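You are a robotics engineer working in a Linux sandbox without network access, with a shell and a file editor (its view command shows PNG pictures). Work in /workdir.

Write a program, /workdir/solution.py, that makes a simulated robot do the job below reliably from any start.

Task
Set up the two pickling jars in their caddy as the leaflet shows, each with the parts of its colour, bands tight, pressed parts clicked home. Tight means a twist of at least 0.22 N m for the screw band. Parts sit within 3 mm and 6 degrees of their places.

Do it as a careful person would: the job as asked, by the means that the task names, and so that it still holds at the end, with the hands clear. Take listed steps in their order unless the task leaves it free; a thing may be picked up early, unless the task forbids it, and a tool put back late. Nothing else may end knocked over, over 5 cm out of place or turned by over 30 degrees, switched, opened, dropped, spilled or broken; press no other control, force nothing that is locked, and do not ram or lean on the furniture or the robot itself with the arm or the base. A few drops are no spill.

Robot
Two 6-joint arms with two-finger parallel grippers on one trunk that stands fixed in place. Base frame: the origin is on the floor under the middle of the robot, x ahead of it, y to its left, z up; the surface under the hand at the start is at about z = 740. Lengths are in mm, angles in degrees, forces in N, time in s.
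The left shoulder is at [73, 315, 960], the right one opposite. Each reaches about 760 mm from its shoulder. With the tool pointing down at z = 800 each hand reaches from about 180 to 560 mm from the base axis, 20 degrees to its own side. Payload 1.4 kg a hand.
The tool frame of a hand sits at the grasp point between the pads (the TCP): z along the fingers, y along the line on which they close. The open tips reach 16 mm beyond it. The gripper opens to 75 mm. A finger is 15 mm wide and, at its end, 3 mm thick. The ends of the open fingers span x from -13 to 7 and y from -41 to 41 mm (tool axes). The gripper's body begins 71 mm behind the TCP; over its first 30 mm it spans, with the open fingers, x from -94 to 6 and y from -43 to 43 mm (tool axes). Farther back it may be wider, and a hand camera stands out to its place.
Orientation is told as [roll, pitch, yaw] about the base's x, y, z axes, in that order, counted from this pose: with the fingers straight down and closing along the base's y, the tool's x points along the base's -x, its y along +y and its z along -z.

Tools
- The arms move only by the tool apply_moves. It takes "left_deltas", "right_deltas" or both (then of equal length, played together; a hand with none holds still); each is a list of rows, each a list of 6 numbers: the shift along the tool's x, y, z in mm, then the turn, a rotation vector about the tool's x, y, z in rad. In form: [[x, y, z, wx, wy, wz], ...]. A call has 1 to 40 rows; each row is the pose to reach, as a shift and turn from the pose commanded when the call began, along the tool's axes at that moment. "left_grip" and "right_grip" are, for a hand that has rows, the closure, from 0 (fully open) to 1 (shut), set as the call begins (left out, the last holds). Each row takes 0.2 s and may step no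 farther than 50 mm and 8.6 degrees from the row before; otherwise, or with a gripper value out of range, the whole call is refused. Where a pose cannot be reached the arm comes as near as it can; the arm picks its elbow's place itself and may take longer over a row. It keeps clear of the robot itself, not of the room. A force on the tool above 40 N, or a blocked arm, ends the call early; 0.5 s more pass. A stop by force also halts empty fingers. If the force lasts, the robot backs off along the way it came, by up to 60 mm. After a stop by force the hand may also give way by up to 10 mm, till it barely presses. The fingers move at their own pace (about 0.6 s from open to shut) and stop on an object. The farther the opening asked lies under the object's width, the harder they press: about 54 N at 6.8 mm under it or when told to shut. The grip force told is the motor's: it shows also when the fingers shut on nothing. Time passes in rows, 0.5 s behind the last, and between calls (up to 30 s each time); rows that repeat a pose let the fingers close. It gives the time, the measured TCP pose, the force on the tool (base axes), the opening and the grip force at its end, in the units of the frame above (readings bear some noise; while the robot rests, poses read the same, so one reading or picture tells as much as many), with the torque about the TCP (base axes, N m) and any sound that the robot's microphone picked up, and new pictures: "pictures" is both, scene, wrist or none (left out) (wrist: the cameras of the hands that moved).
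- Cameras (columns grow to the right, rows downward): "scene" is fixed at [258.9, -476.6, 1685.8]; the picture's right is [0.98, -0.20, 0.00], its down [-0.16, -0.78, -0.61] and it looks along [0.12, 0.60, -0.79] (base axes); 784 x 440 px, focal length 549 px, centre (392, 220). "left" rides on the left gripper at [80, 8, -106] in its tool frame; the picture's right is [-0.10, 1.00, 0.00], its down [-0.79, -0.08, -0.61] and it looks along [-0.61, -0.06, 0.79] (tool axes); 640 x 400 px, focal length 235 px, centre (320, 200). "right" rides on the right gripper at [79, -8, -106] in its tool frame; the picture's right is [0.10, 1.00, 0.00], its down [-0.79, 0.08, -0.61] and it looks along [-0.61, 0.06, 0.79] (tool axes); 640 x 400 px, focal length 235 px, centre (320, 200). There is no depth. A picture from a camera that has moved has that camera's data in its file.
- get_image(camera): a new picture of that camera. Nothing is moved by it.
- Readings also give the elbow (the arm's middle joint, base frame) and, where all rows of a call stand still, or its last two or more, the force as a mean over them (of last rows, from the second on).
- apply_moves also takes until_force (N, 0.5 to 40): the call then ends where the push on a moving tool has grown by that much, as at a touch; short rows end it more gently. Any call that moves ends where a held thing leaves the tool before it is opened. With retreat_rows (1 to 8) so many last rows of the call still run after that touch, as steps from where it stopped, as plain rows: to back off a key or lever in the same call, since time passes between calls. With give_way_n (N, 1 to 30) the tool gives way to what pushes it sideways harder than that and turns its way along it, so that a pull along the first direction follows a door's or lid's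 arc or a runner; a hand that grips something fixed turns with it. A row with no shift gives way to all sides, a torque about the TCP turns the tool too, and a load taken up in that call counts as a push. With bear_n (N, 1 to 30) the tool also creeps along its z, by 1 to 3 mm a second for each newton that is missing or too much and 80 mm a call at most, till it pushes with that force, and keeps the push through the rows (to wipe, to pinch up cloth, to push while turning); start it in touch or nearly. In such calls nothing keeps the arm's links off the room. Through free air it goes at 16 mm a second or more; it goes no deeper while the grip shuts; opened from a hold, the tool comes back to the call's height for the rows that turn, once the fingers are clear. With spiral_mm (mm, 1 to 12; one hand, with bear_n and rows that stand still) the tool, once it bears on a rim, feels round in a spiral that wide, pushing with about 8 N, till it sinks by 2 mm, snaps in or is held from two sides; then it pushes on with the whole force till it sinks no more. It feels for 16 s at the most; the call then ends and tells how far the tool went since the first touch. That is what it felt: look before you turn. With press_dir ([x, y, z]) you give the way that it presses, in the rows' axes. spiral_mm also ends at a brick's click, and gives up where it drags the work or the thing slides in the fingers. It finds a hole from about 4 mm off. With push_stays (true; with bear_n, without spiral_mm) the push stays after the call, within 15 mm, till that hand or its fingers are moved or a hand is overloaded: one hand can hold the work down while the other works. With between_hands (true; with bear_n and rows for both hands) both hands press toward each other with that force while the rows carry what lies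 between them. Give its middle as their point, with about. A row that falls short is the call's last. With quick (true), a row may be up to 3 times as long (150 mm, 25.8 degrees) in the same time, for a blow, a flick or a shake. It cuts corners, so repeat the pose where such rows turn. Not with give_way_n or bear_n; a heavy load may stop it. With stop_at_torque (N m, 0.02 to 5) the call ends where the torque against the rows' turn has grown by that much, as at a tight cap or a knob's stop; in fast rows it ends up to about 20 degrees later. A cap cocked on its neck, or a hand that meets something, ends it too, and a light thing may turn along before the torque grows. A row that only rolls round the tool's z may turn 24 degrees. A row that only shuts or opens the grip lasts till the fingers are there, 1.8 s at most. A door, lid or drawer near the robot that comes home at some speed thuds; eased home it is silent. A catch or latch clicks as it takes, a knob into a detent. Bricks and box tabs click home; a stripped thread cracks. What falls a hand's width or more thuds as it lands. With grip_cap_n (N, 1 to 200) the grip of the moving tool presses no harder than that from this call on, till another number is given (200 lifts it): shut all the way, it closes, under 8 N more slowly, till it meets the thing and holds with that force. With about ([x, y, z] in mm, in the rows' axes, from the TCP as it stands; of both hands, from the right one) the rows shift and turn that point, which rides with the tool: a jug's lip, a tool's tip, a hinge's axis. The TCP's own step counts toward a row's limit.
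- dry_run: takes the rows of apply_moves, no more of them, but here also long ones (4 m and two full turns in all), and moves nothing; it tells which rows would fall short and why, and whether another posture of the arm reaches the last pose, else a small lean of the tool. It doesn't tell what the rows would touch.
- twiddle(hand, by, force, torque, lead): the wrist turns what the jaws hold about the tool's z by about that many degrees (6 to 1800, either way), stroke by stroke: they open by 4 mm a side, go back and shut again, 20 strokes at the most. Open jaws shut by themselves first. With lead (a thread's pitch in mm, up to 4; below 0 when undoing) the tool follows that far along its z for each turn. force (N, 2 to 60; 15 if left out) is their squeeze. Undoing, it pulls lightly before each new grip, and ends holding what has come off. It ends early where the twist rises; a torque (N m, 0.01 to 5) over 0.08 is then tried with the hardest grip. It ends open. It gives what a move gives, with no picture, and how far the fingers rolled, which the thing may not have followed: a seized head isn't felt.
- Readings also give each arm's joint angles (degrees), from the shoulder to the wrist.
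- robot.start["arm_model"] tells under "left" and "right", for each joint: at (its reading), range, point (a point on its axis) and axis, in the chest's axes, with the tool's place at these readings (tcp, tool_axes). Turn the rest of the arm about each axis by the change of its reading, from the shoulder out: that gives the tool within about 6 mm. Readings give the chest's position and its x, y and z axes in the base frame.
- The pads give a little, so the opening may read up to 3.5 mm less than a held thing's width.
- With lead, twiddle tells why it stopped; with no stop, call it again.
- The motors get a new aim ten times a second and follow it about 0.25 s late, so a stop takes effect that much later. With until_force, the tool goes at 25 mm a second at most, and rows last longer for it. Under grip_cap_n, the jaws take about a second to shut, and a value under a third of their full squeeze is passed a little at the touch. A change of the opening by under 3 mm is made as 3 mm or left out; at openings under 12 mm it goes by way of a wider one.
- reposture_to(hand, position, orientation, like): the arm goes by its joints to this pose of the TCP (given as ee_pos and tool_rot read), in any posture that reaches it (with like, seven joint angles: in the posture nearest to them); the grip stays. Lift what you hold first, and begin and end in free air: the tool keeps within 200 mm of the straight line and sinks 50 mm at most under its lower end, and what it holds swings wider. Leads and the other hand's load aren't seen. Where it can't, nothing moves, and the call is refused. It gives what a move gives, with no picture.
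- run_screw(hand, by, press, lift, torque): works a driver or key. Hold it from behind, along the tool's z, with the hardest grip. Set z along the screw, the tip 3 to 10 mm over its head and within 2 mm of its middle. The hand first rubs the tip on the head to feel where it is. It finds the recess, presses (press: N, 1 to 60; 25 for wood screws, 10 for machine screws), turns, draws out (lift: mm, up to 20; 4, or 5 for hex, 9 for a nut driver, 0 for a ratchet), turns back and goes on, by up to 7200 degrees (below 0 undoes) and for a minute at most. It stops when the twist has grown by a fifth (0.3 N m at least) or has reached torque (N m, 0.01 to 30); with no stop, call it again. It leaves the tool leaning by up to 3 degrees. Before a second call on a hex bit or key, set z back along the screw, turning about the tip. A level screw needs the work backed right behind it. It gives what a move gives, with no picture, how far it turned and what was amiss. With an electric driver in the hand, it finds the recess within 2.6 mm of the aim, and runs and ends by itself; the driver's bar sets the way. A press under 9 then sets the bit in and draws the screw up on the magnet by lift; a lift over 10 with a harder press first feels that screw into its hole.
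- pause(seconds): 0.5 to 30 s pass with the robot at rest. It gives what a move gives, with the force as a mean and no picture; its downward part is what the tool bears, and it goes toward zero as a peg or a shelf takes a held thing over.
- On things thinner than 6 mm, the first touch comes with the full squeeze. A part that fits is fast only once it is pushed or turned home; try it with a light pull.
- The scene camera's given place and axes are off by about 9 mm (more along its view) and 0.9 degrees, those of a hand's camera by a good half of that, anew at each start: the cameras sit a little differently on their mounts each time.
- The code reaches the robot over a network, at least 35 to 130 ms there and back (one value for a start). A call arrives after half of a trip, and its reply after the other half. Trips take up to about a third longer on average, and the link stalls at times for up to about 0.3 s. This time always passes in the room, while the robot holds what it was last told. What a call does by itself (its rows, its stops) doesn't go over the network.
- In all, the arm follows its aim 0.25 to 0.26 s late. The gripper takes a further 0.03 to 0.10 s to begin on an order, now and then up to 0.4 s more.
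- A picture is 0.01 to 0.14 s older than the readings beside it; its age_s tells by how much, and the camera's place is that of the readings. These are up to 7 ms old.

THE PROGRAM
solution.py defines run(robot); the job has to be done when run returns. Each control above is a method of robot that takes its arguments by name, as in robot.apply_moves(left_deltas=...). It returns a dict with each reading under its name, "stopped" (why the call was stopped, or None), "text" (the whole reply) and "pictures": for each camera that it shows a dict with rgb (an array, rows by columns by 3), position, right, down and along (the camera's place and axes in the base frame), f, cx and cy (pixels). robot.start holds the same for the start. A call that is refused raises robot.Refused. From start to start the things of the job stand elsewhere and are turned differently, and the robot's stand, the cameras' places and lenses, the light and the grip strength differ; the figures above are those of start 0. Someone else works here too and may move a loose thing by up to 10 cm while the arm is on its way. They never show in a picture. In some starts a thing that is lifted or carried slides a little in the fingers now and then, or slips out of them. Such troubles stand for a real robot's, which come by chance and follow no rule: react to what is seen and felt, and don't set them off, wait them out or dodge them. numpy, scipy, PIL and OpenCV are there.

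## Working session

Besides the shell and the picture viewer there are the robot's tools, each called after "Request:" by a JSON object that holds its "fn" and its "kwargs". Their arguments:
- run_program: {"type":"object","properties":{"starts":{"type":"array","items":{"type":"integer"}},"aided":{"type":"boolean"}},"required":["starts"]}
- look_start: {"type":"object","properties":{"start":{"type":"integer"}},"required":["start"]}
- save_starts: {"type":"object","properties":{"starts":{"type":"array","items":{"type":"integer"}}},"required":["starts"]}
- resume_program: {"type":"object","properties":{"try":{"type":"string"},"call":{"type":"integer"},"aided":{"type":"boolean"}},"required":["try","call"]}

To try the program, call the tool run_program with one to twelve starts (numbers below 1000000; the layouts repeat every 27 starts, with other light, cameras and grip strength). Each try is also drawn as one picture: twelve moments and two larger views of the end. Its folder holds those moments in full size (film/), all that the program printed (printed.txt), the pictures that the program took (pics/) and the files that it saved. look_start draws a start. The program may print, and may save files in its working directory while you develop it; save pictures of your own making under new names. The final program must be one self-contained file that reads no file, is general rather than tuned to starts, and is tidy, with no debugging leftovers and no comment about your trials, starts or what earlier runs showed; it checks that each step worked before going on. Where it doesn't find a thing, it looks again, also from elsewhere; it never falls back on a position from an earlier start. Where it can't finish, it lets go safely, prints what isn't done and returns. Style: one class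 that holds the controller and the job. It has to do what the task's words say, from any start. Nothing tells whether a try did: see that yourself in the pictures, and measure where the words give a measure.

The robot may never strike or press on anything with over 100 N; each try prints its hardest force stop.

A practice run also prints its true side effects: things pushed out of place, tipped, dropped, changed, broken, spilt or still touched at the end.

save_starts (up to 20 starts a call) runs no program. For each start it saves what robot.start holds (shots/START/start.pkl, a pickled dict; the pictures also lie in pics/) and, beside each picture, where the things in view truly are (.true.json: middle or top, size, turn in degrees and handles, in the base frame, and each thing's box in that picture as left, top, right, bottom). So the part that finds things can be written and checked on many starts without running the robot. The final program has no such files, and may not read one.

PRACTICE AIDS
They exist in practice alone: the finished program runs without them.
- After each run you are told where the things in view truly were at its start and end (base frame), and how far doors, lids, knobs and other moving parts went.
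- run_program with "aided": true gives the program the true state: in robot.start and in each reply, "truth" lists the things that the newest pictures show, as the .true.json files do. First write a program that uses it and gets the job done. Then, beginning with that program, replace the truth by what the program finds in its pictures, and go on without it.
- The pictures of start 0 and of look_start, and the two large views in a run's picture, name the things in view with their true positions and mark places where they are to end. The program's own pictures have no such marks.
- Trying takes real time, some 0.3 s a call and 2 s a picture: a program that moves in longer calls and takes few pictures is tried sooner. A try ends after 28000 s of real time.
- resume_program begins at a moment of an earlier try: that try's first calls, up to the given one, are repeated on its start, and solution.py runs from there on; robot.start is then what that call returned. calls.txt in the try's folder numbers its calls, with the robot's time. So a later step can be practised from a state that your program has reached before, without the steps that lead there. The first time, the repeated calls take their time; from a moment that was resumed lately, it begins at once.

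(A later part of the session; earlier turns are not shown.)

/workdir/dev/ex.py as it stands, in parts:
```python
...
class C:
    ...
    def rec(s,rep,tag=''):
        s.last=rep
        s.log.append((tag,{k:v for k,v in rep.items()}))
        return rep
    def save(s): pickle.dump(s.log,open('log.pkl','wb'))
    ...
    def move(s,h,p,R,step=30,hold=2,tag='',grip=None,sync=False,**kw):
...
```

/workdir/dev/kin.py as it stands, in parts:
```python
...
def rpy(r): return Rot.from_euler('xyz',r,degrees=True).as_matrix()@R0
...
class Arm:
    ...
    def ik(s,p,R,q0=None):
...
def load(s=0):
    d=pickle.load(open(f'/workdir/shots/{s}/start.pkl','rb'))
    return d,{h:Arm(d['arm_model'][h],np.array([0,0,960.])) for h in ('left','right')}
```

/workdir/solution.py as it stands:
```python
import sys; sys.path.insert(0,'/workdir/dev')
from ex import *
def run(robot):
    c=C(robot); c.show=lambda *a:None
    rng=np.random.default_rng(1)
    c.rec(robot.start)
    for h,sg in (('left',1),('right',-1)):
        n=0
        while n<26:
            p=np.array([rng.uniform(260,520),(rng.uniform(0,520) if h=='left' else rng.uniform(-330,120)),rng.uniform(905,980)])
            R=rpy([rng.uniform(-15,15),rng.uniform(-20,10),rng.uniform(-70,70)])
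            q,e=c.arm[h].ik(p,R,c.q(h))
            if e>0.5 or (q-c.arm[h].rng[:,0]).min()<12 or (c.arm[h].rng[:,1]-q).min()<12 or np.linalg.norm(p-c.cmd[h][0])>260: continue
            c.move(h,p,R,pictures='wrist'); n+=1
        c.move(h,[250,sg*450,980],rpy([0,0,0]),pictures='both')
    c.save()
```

```bash
cd /workdir; ls -la --time-style=full-iso runs/005_start0/log.pkl runs/005_start27/log.pkl runs/005_start0/solution.py runs/005_start27/solution.py; ls runs/005_start0/pics | head -12 | tr '\n' ' '; python3 - <<'E'
import pickle
L=pickle.load(open('runs/005_start0/log.pkl','rb'))
print(len(L)); r=L[3][1]; print(r.keys()); print(r['truth'][:3]); print(r['pictures'].keys(), r['pictures']['left'].keys())
from PIL import Image
W=Image.new('RGB',(1920,1200))
for i,k in enumerate([1,3,5,8,12,16,30,36,44]):
    P=L[k][1]['pictures']; im=Image.fromarray(list(P.values())[0]['rgb']).rotate(180)
    W.paste(im,(640*(i%3),400*(i//3)))
W.save('v/a.png')
E
```

```text
-rw-r--r-- 1 agent agent 46371431 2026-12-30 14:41:53.850022510 +0000 runs/005_start0/log.pkl
-rw-r--r-- 1 agent agent      760 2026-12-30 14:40:38.232365945 +0000 runs/005_start0/solution.py
-rw-r--r-- 1 agent agent 46371547 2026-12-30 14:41:57.114022610 +0000 runs/005_start27/log.pkl
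-rw-r--r-- 1 agent agent      760 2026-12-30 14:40:38.306656653 +0000 runs/005_start27/solution.py
000_left.json 000_left.png 000_right.json 000_right.png 000_scene.json 000_scene.png 001_left.json 001_left.png 002_left.json 002_left.png 003_left.json 003_left.png 55
dict_keys(['stopped', 'text', 't', 'left_ee_pos', 'left_tool_rot', 'left_ft_force', 'left_mean force', 'left_moment', 'left_gripper_width', 'left_grasp_force', 'left_joint angles', 'left_elbow', 'right_ee_pos', 'right_tool_rot', 'right_ft_force', 'right_mean force', 'right_moment', 'right_gripper_width', 'right_grasp_force', 'right_joint angles', 'right_elbow', "left joints allow a turn about the tool's z of", 'chest position', 'chest axes', 'truth', 'pictures'])
[{'name': 'jar caddy', 'centre': [471.0, 171.0, 757.0], 'size': [250.0, 110.0, 34.0], 'yaw': -91.0, 'tilt': 0, 'foot_top_z': [740.0, 774.0]}, {'name': 'cabbage jar', 'centre': [686.0, 474.0, 791.0], 'size': [58.0, 58.0, 102.0], 'yaw': -69.0, 'tilt': 0, 'foot_top_z': [740.0, 842.0]}, {'name': 'pickle weight', 'centre': [525.0, 356.0, 754.0], 'size': [40.0, 40.0, 28.0], 'yaw': -32.0, 'tilt': 0, 'foot_top_z': [740.0, 767.0]}]
dict_keys(['left']) dict_keys(['position', 'right', 'down', 'along', 'f', 'cx', 'cy', 'age_s', 'rgb'])
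```

View /workdir/v/a.png

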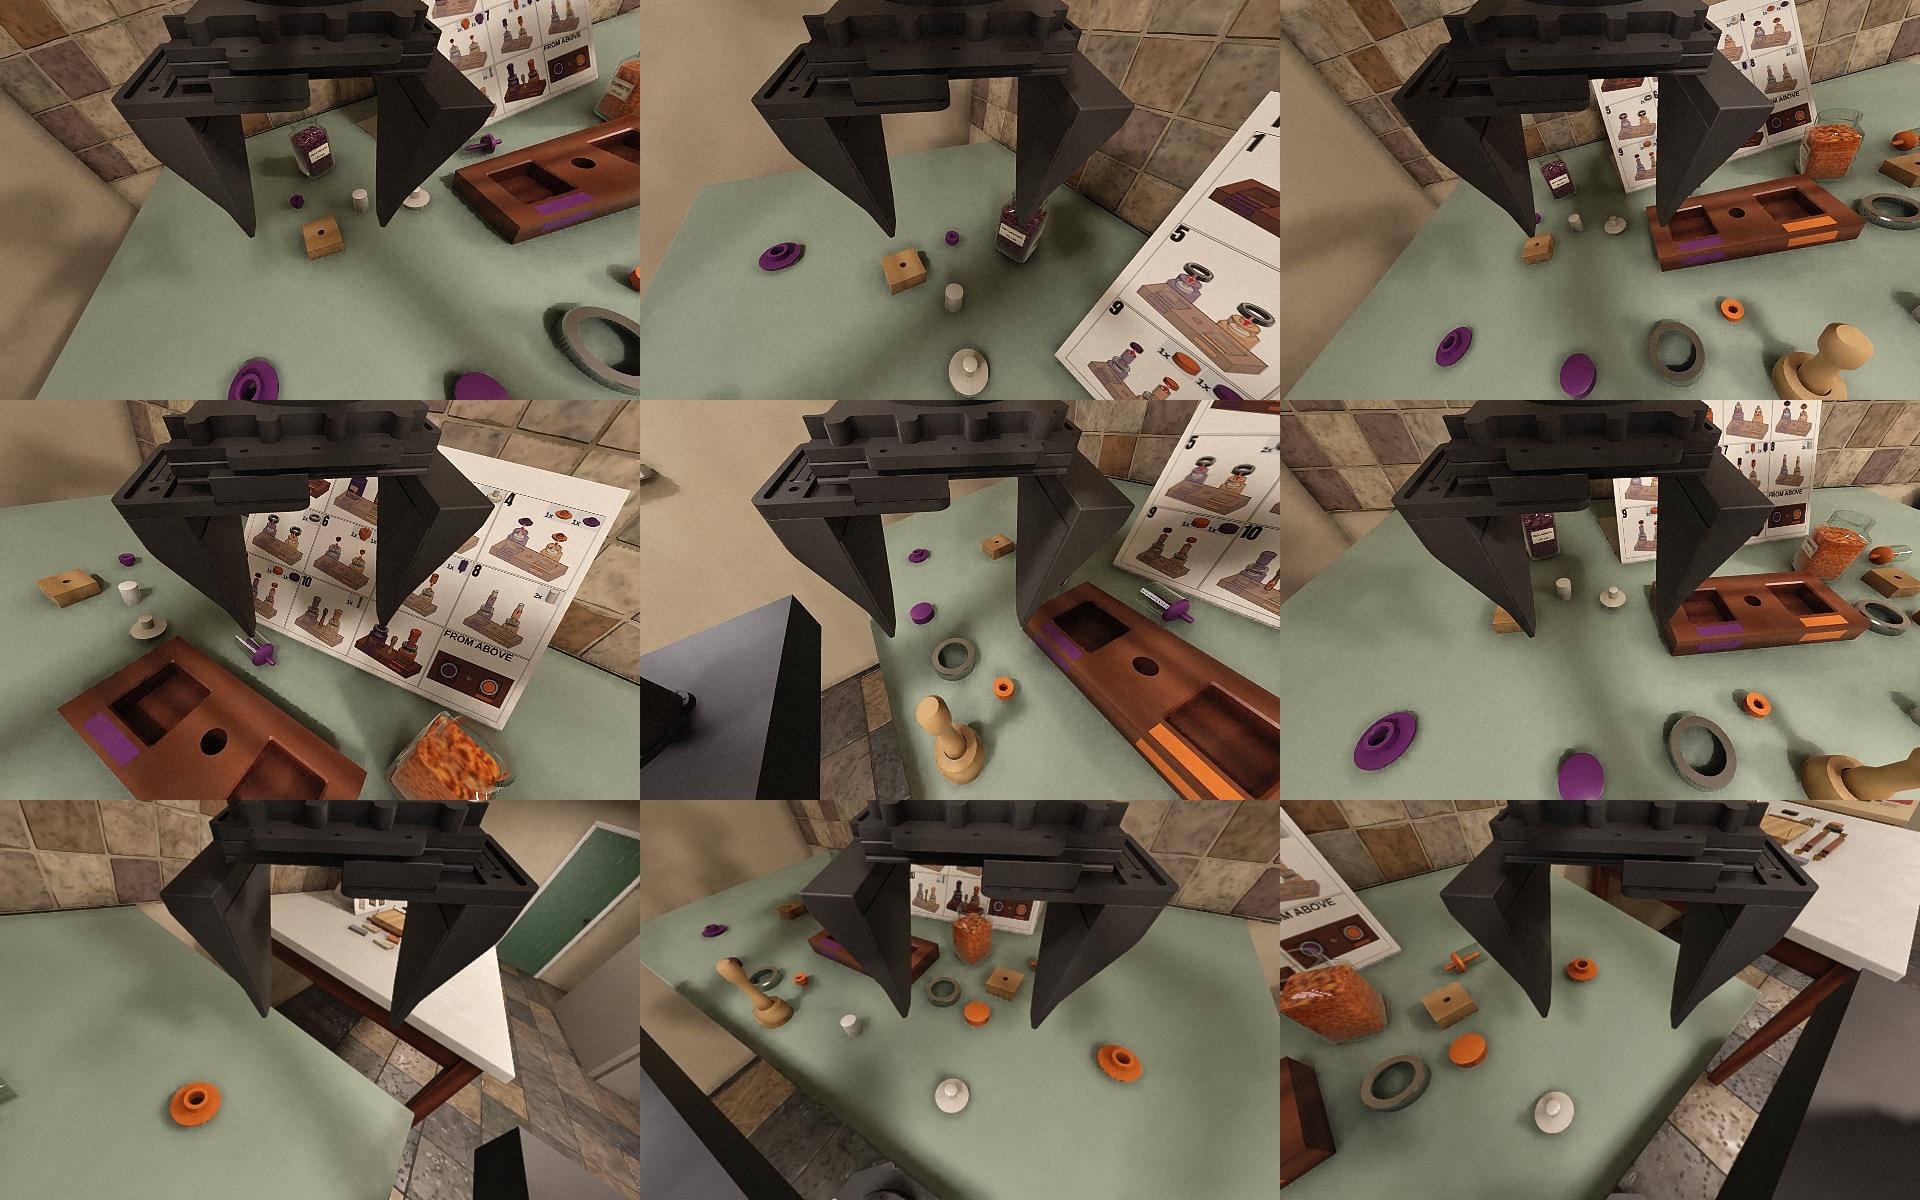

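```bash
cd /workdir; cat >> dev/ex.py <<'E'
CAM={'left':np.array([80,8,-106.]),'right':np.array([79,-8,-106.])}
def lookpose(h,target,az,el,dist,off=17):
    """camera at dist from target, looking toward azimuth az, downwards by el; target lies off deg from tool z"""
    a,e=np.radians(az),np.radians(el)
    d=np.array([np.cos(a)*np.cos(e),np.sin(a)*np.cos(e),-np.sin(e)])
    R=rpy([0,-(90-el-off),az])
    return np.array(target)-dist*d-R@CAM[h],R
E
cat > solution.py <<'E'
import sys; sys.path.insert(0,'/workdir/dev')
from ex import *
def run(robot):
    c=C(robot); c.show=lambda *a:None
    def go(h,p,R,**kw):
        q,e=c.arm[h].ik(np.array(p,float),R,c.q(h))
        if e>0.5: print('unreach',h,p,q); return False
        c.move(h,p,R,**kw); return True
    go('left',[330,150,1000],rpy([0,0,0]))
    go('right',[330,-200,1020],rpy([0,-30,60]))
    p,R=lookpose('right',[330,150,1050],90,10,270,15)
    go('right',p,R,pictures='wrist')
    for yaw,g in ((45,0),(90,0),(90,1),(-90,0),(0,1)):
        go('left',[330,150,1000],rpy([0,0,yaw]),grip=g,hold=4)
        c.rec(robot.get_image(camera='right'),'grip')
        c.last=c.log[-2][1]
    go('left',[300,450,1000],rpy([0,0,0]),grip=0)
    go('right',[300,-300,1000],rpy([0,0,0]))
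    def close(h,t,az,el,dist,off=10):
        p,R=lookpose(h,t,az,el,dist,off)
        up=p+[0,0,110]
        if c.arm[h].ik(p,R,c.q(h))[1]>0.5: print('unreach',t); return
        if go(h,up,R):
            go(h,p,R,pictures='wrist',tag=str(t)); go(h,up,R)
    close('right',[443,-283,749],0,25,105)
    close('right',[443,-283,749],0,55,130)
    close('right',[303,-118,754],20,25,105,)
    close('right',[418,-92,747],40,30,105)
    close('right',[570,-153,756],0,30,110)
    close('right',[570,-153,756],10,55,140)
    close('right',[494,-106,755],50,35,130)
    close('right',[558,-9,815],40,25,140)
    close('right',[558,-9,815],40,55,150)
    close('right',[443,-15,747],20,35,130)
    close('right',[315,64,755],70,25,105)
    close('right',[274,202,810],90,15,170)
    go('right',[300,-300,1000],rpy([0,0,0]))
    close('left',[594,525,748],10,28,100)
    close('left',[314,306,747],-40,55,140)
    close('left',[686,474,800],10,15,160)
    close('left',[471,240,774],-20,55,170)
    c.save()
E
```

```text
(no output)
```

Request:
{"fn": "run_program", "kwargs": {"starts": [0]}}

```text
start 0: the program ran to its end; ended at 130 s after 58 calls; force stops 0; side effects: none; picture: runs/006_start0/film.png
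truly, at the start (base frame, mm): jar caddy middle [471.0, 171.0, 757.0], turned -91.0 degrees; cabbage jar middle [686.0, 474.0, 791.0], turned -69.0 degrees; pickle weight middle [525.0, 356.0, 754.0], turned -32.0 degrees; purple jar lid middle [357.0, 602.0, 749.0], turned 151.0 degrees; float bell middle [546.0, 430.0, 755.0], turned -39.0 degrees; carrot jar middle [558.0, -9.0, 791.0], turned 159.0 degrees; pickle weight middle [303.0, -118.0, 754.0], turned 119.0 degrees; orange jar lid middle [443.0, -283.0, 749.0], turned -164.0 degrees; float bell middle [315.0, 64.0, 755.0], turned -138.0 degrees; wooden tamper middle [274.0, 202.0, 803.0], turned -104.0 degrees; screw band middle [314.0, 306.0, 747.0], turned -11.0 degrees; purple grommet middle [594.0, 525.0, 748.0], turned 140.0 degrees; purple airlock middle [579.0, 216.0, 756.0], turned -100.0 degrees; purple dust cap middle [304.0, 416.0, 747.0], turned -21.0 degrees; screw band middle [443.0, -15.0, 747.0], turned 176.0 degrees; orange grommet middle [345.0, 233.0, 748.0], turned 28.0 degrees
truly, at the end (base frame, mm): jar caddy middle [471.0, 171.0, 757.0], turned -91.0 degrees; cabbage jar middle [688.0, 473.0, 791.0], turned -70.0 degrees; pickle weight middle [525.0, 356.0, 754.0], turned -32.0 degrees; purple jar lid middle [357.0, 602.0, 749.0], turned 151.0 degrees; float bell middle [546.0, 430.0, 755.0], turned -39.0 degrees; carrot jar middle [558.0, -9.0, 791.0], turned 159.0 degrees; pickle weight middle [303.0, -118.0, 754.0], turned 119.0 degrees; orange jar lid middle [443.0, -283.0, 749.0], turned -164.0 degrees; float bell middle [315.0, 64.0, 755.0], turned -138.0 degrees; wooden tamper middle [274.0, 202.0, 803.0], turned -104.0 degrees; screw band middle [314.0, 306.0,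 747.0], turned -11.0 degrees; purple grommet middle [594.0, 525.0, 748.0], turned 140.0 degrees; purple airlock middle [579.0, 216.0, 756.0], turned -100.0 degrees; purple dust cap middle [304.0, 416.0, 747.0], turned -21.0 degrees; screw band middle [443.0, -15.0, 747.0], turned 176.0 degrees; orange grommet middle [345.0, 233.0, 748.0], turned 28.0 degrees
unreach right [ 604.2 -138.9  918. ] [16.9 70.7  8.5 75.1 92.9  6.2]
unreach [558, -9, 815]
```

```bash
cd /workdir; python3 - <<'E'
import pickle
L=pickle.load(open('runs/006_start0/log.pkl','rb'))
from PIL import Image,ImageEnhance,ImageDraw
ims=[(i,t,list(r['pictures'].values())[0]) for i,(t,r) in enumerate(L) if r.get('pictures')]
print([(i,t) for i,t,_ in ims]); print(L[4][1].keys())
W=Image.new('RGB',(1920,800))
for k,(i,t,P) in enumerate(ims[:6]):
    W.paste(ImageEnhance.Brightness(Image.fromarray(P['rgb']).rotate(180)).enhance(1.6),(640*(k%3),400*(k//3)))
W.save('v/a.png')
W=Image.new('RGB',(1920,1600))
for k,(i,t,P) in enumerate(ims[6:]):
    im=Image.fromarray(P['rgb']).rotate(180).crop((200,200,440,400)).resize((480,400),Image.BICUBIC)
    ImageDraw.Draw(im).text((5,5),f'{i} {t}',fill=(255,255,0))
    W.paste(im,(480*(k%4),400*(k//4)))
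W.save('v/b.png')
E
```

```text
[(2, ''), (4, 'grip'), (6, 'grip'), (8, 'grip'), (10, 'grip'), (12, 'grip'), (16, '[443, -283, 749]'), (19, '[443, -283, 749]'), (22, '[303, -118, 754]'), (25, '[418, -92, 747]'), (28, '[570, -153, 756]'), (31, '[494, -106, 755]'), (34, '[558, -9, 815]'), (37, '[443, -15, 747]'), (40, '[315, 64, 755]'), (43, '[274, 202, 810]'), (47, '[594, 525, 748]'), (50, '[314, 306, 747]'), (53, '[686, 474, 800]'), (56, '[471, 240, 774]')]
dict_keys(['stopped', 'text', 'taken', 'pictures'])
```

View /workdir/v/a.png

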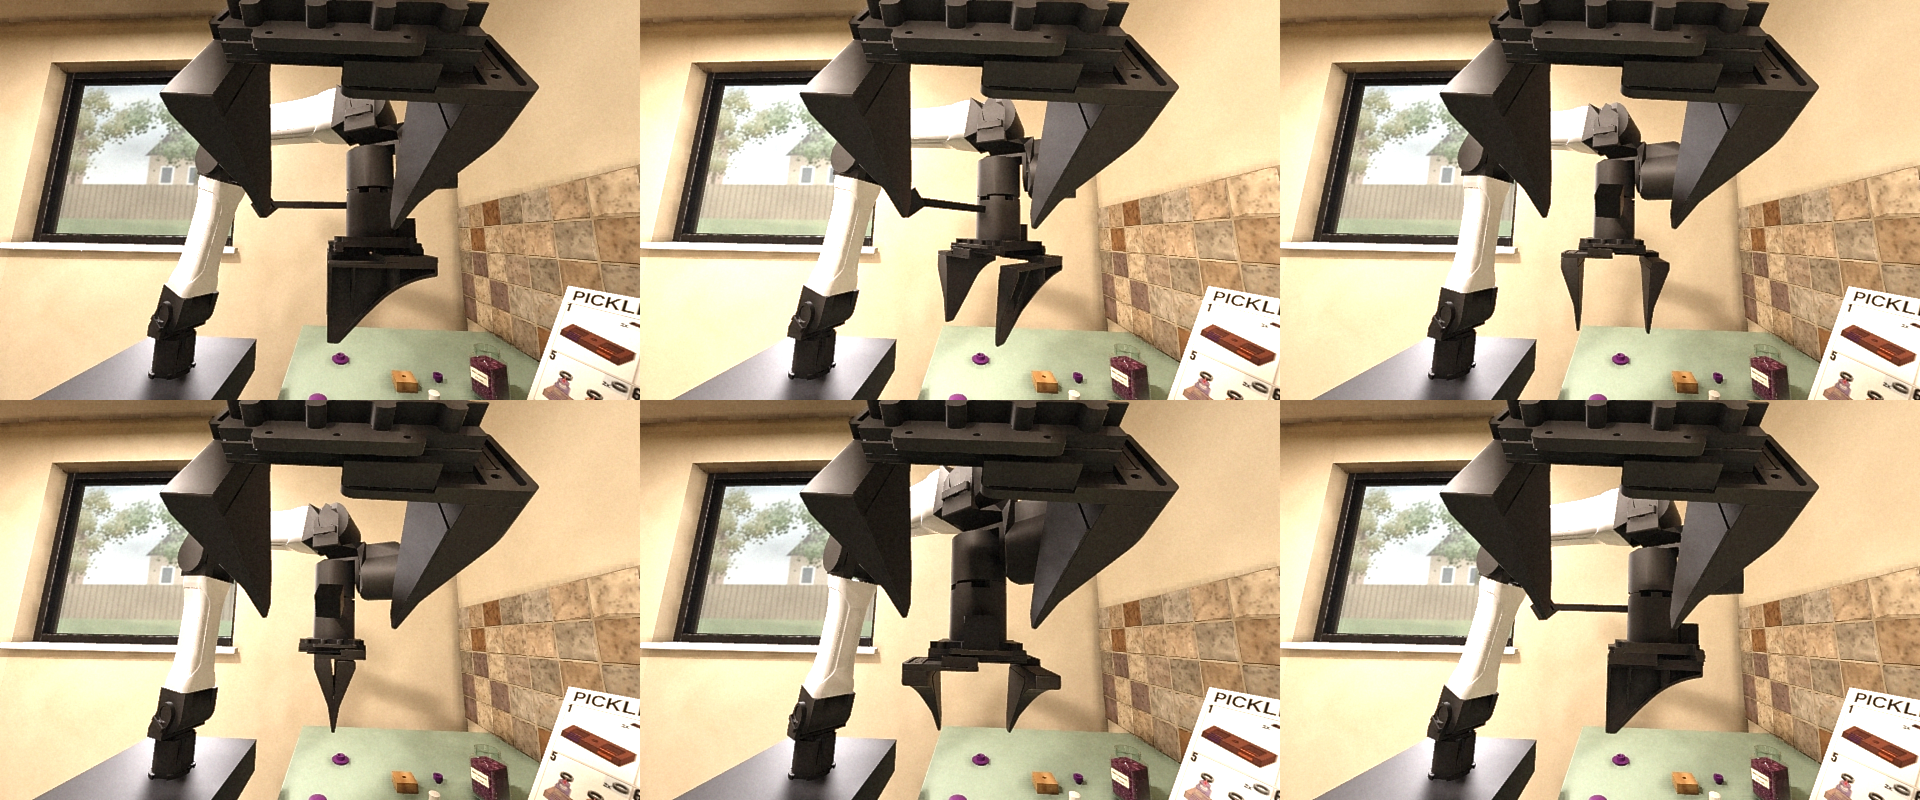

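View /workdir/v/b.png

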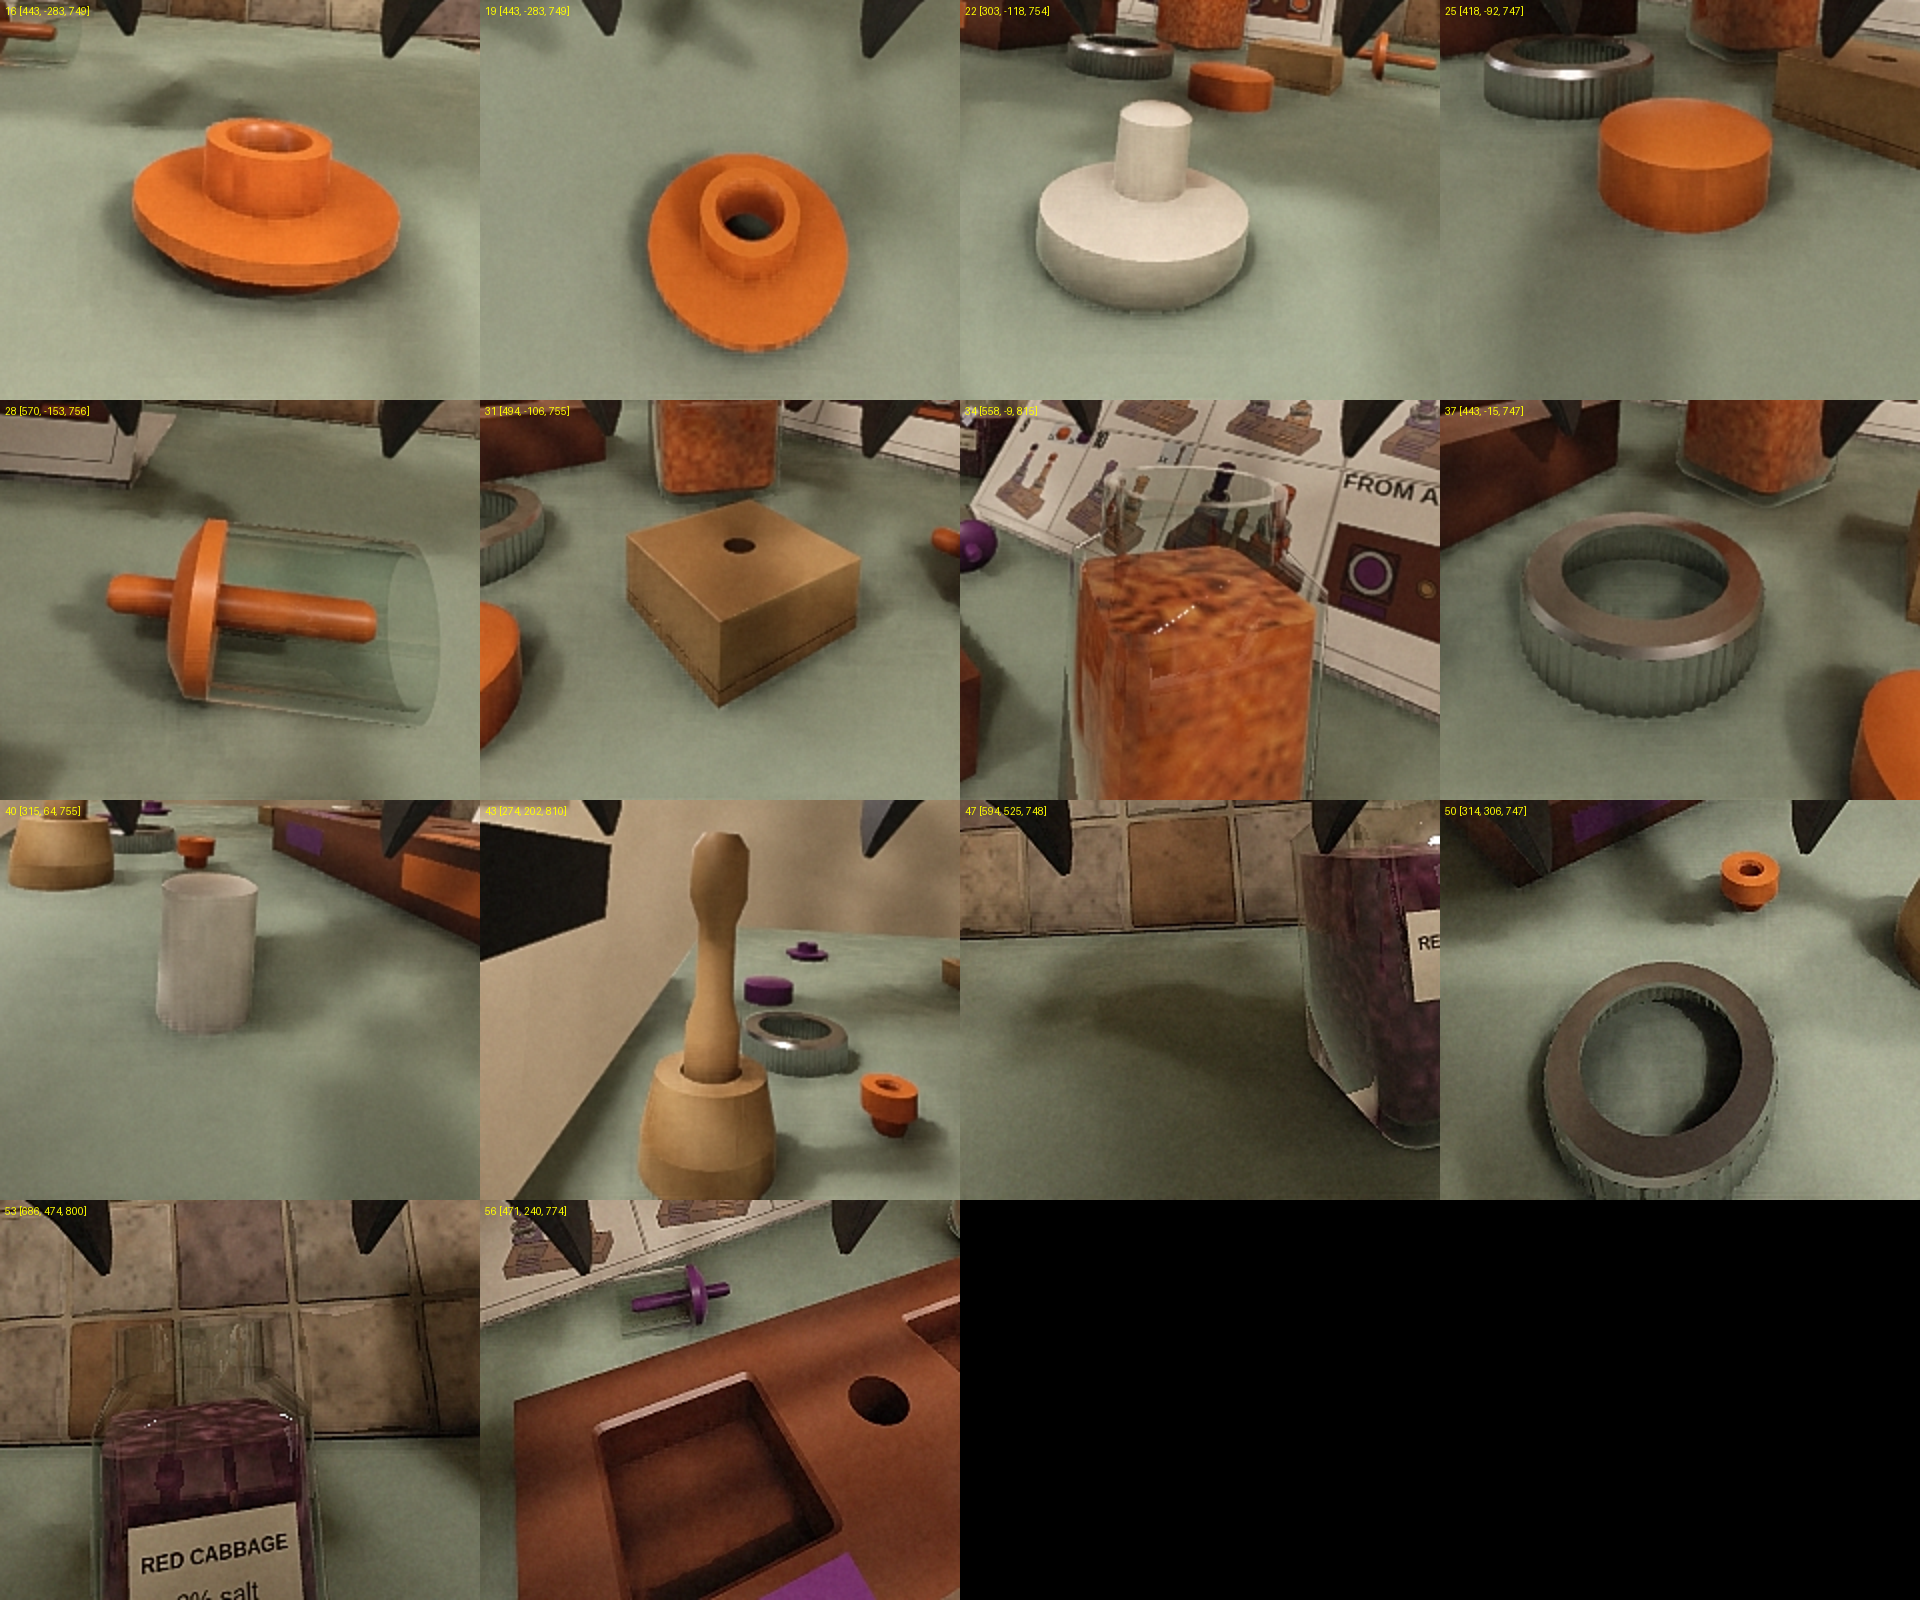

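```bash
cd /workdir; python3 -c "import matplotlib; print(matplotlib.__version__)"; python3 -c "import torch" ; python3 -c "import numba"; df -h /workdir | tail -1; python3 - <<'E'
import json,pickle,numpy as np,cv2
from PIL import Image
# chroma scatter relative to the table's colour
cols={'jar caddy':(120,60,30),'cabbage jar':(160,0,80),'carrot jar':(255,60,60),'pickle weight':(255,255,255),'float bell':(180,180,255),'purple jar lid':(200,0,255),'purple dust cap':(200,0,255),'orange jar lid':(255,160,0),'orange grommet':(255,160,0),'wooden tamper':(255,255,0),'screw band':(0,200,255)}
can=np.zeros((700,1000,3),np.uint8); can2=np.zeros((700,700,3),np.uint8)
tabs=[]
for s in range(40):
    d=pickle.load(open(f'shots/{s}/start.pkl','rb'))
    for c in ['scene','left','right']:
        im=cv2.GaussianBlur(d['pictures'][c]['rgb'].astype(np.float32),(0,0),0.7)+4
        L=np.log(im); a=L[...,0]-L[...,1]; b=L[...,2]-L[...,1]; l=L.mean(2)
        m=(a<0.02)&(b<-0.02)&(im[...,1]>60)
        if m.sum()<3000: print('few',s,c,m.sum()); continue
        a0,b0,l0=np.median(a[m]),np.median(b[m]),np.median(l[m]); tabs.append((a0,b0,np.exp(l0)))
        def put(A,B,Lv,col):
            x=((A-a0+0.4)*450).astype(int).clip(0,999); y=((1.6-(B-b0))*220).astype(int).clip(0,699); can[y,x]=col
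            x=((A-a0+0.4)*300).astype(int).clip(0,699); y=((1.2-(Lv-l0))*200).astype(int).clip(0,699); can2[y,x]=col
        put(a[m][::300],b[m][::300],l[m][::300],(0,255,0))
        for t in json.load(open(f'shots/{s}/pics/000_{c}.true.json'))['things']:
            if 'box' in t and t['name'] in cols:
                x0,y0,x1,y1=t['box']; w,h=x1-x0,y1-y0
                if min(w,h)<9 or max(w,h)>1.7*min(w,h) and t['name']!='jar caddy' and 'tamper' not in t['name']: continue
                k=0.1 if 'band' in t['name'] else 0.36
                sl=np.s_[int(y0+k*h):int(y1-k*h)+1,int(x0+k*w):int(x1-k*w)+1]
                n=max(1,a[sl].size//25)
                put(a[sl].ravel()[::n],b[sl].ravel()[::n],l[sl].ravel()[::n],cols[t['name']])
for v in np.arange(-0.4,1.9,0.2): cv2.putText(can,f'{v:.1f}',(int((v+0.4)*450),695),0,0.4,(255,255,255)); cv2.putText(can2,f'{v:.1f}',(int((v+0.4)*300),695),0,0.4,(255,255,255))
for v in np.arange(-1.4,1.6,0.2): cv2.putText(can,f'{v:.1f}',(0,int((1.6-v)*220)),0,0.4,(255,255,255)); cv2.putText(can2,f'{v:.1f}',(0,int((1.2-v)*200)),0,0.4,(255,255,255))
Image.fromarray(np.hstack([can,can2])).save('v/a.png')
tabs=np.array(tabs); print(tabs.min(0),tabs.mean(0),tabs.max(0),tabs.std(0))
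E
```

```text
/dev/vda        252G  1.8G   80G   3% /
[-0.12664175 -0.35791826 88.61394   ] [-4.1202687e-02 -1.8921591e-01  1.1961435e+02] [ 1.5659809e-02 -1.2605572e-01  1.5516875e+02] [ 0.02787957  0.03141742 12.983499  ]Traceback (most recent call last):
  File "<string>", line 1, in <module>
    import matplotlib; print(matplotlib.__version__)
    ^^^^^^^^^^^^^^^^^
ModuleNotFoundError: No module named 'matplotlib'
Traceback (most recent call last):
  File "<string>", line 1, in <module>
    import torch
ModuleNotFoundError: No module named 'torch'
Traceback (most recent call last):
  File "<string>", line 1, in <module>
    import numba
ModuleNotFoundError: No module named 'numba'
```

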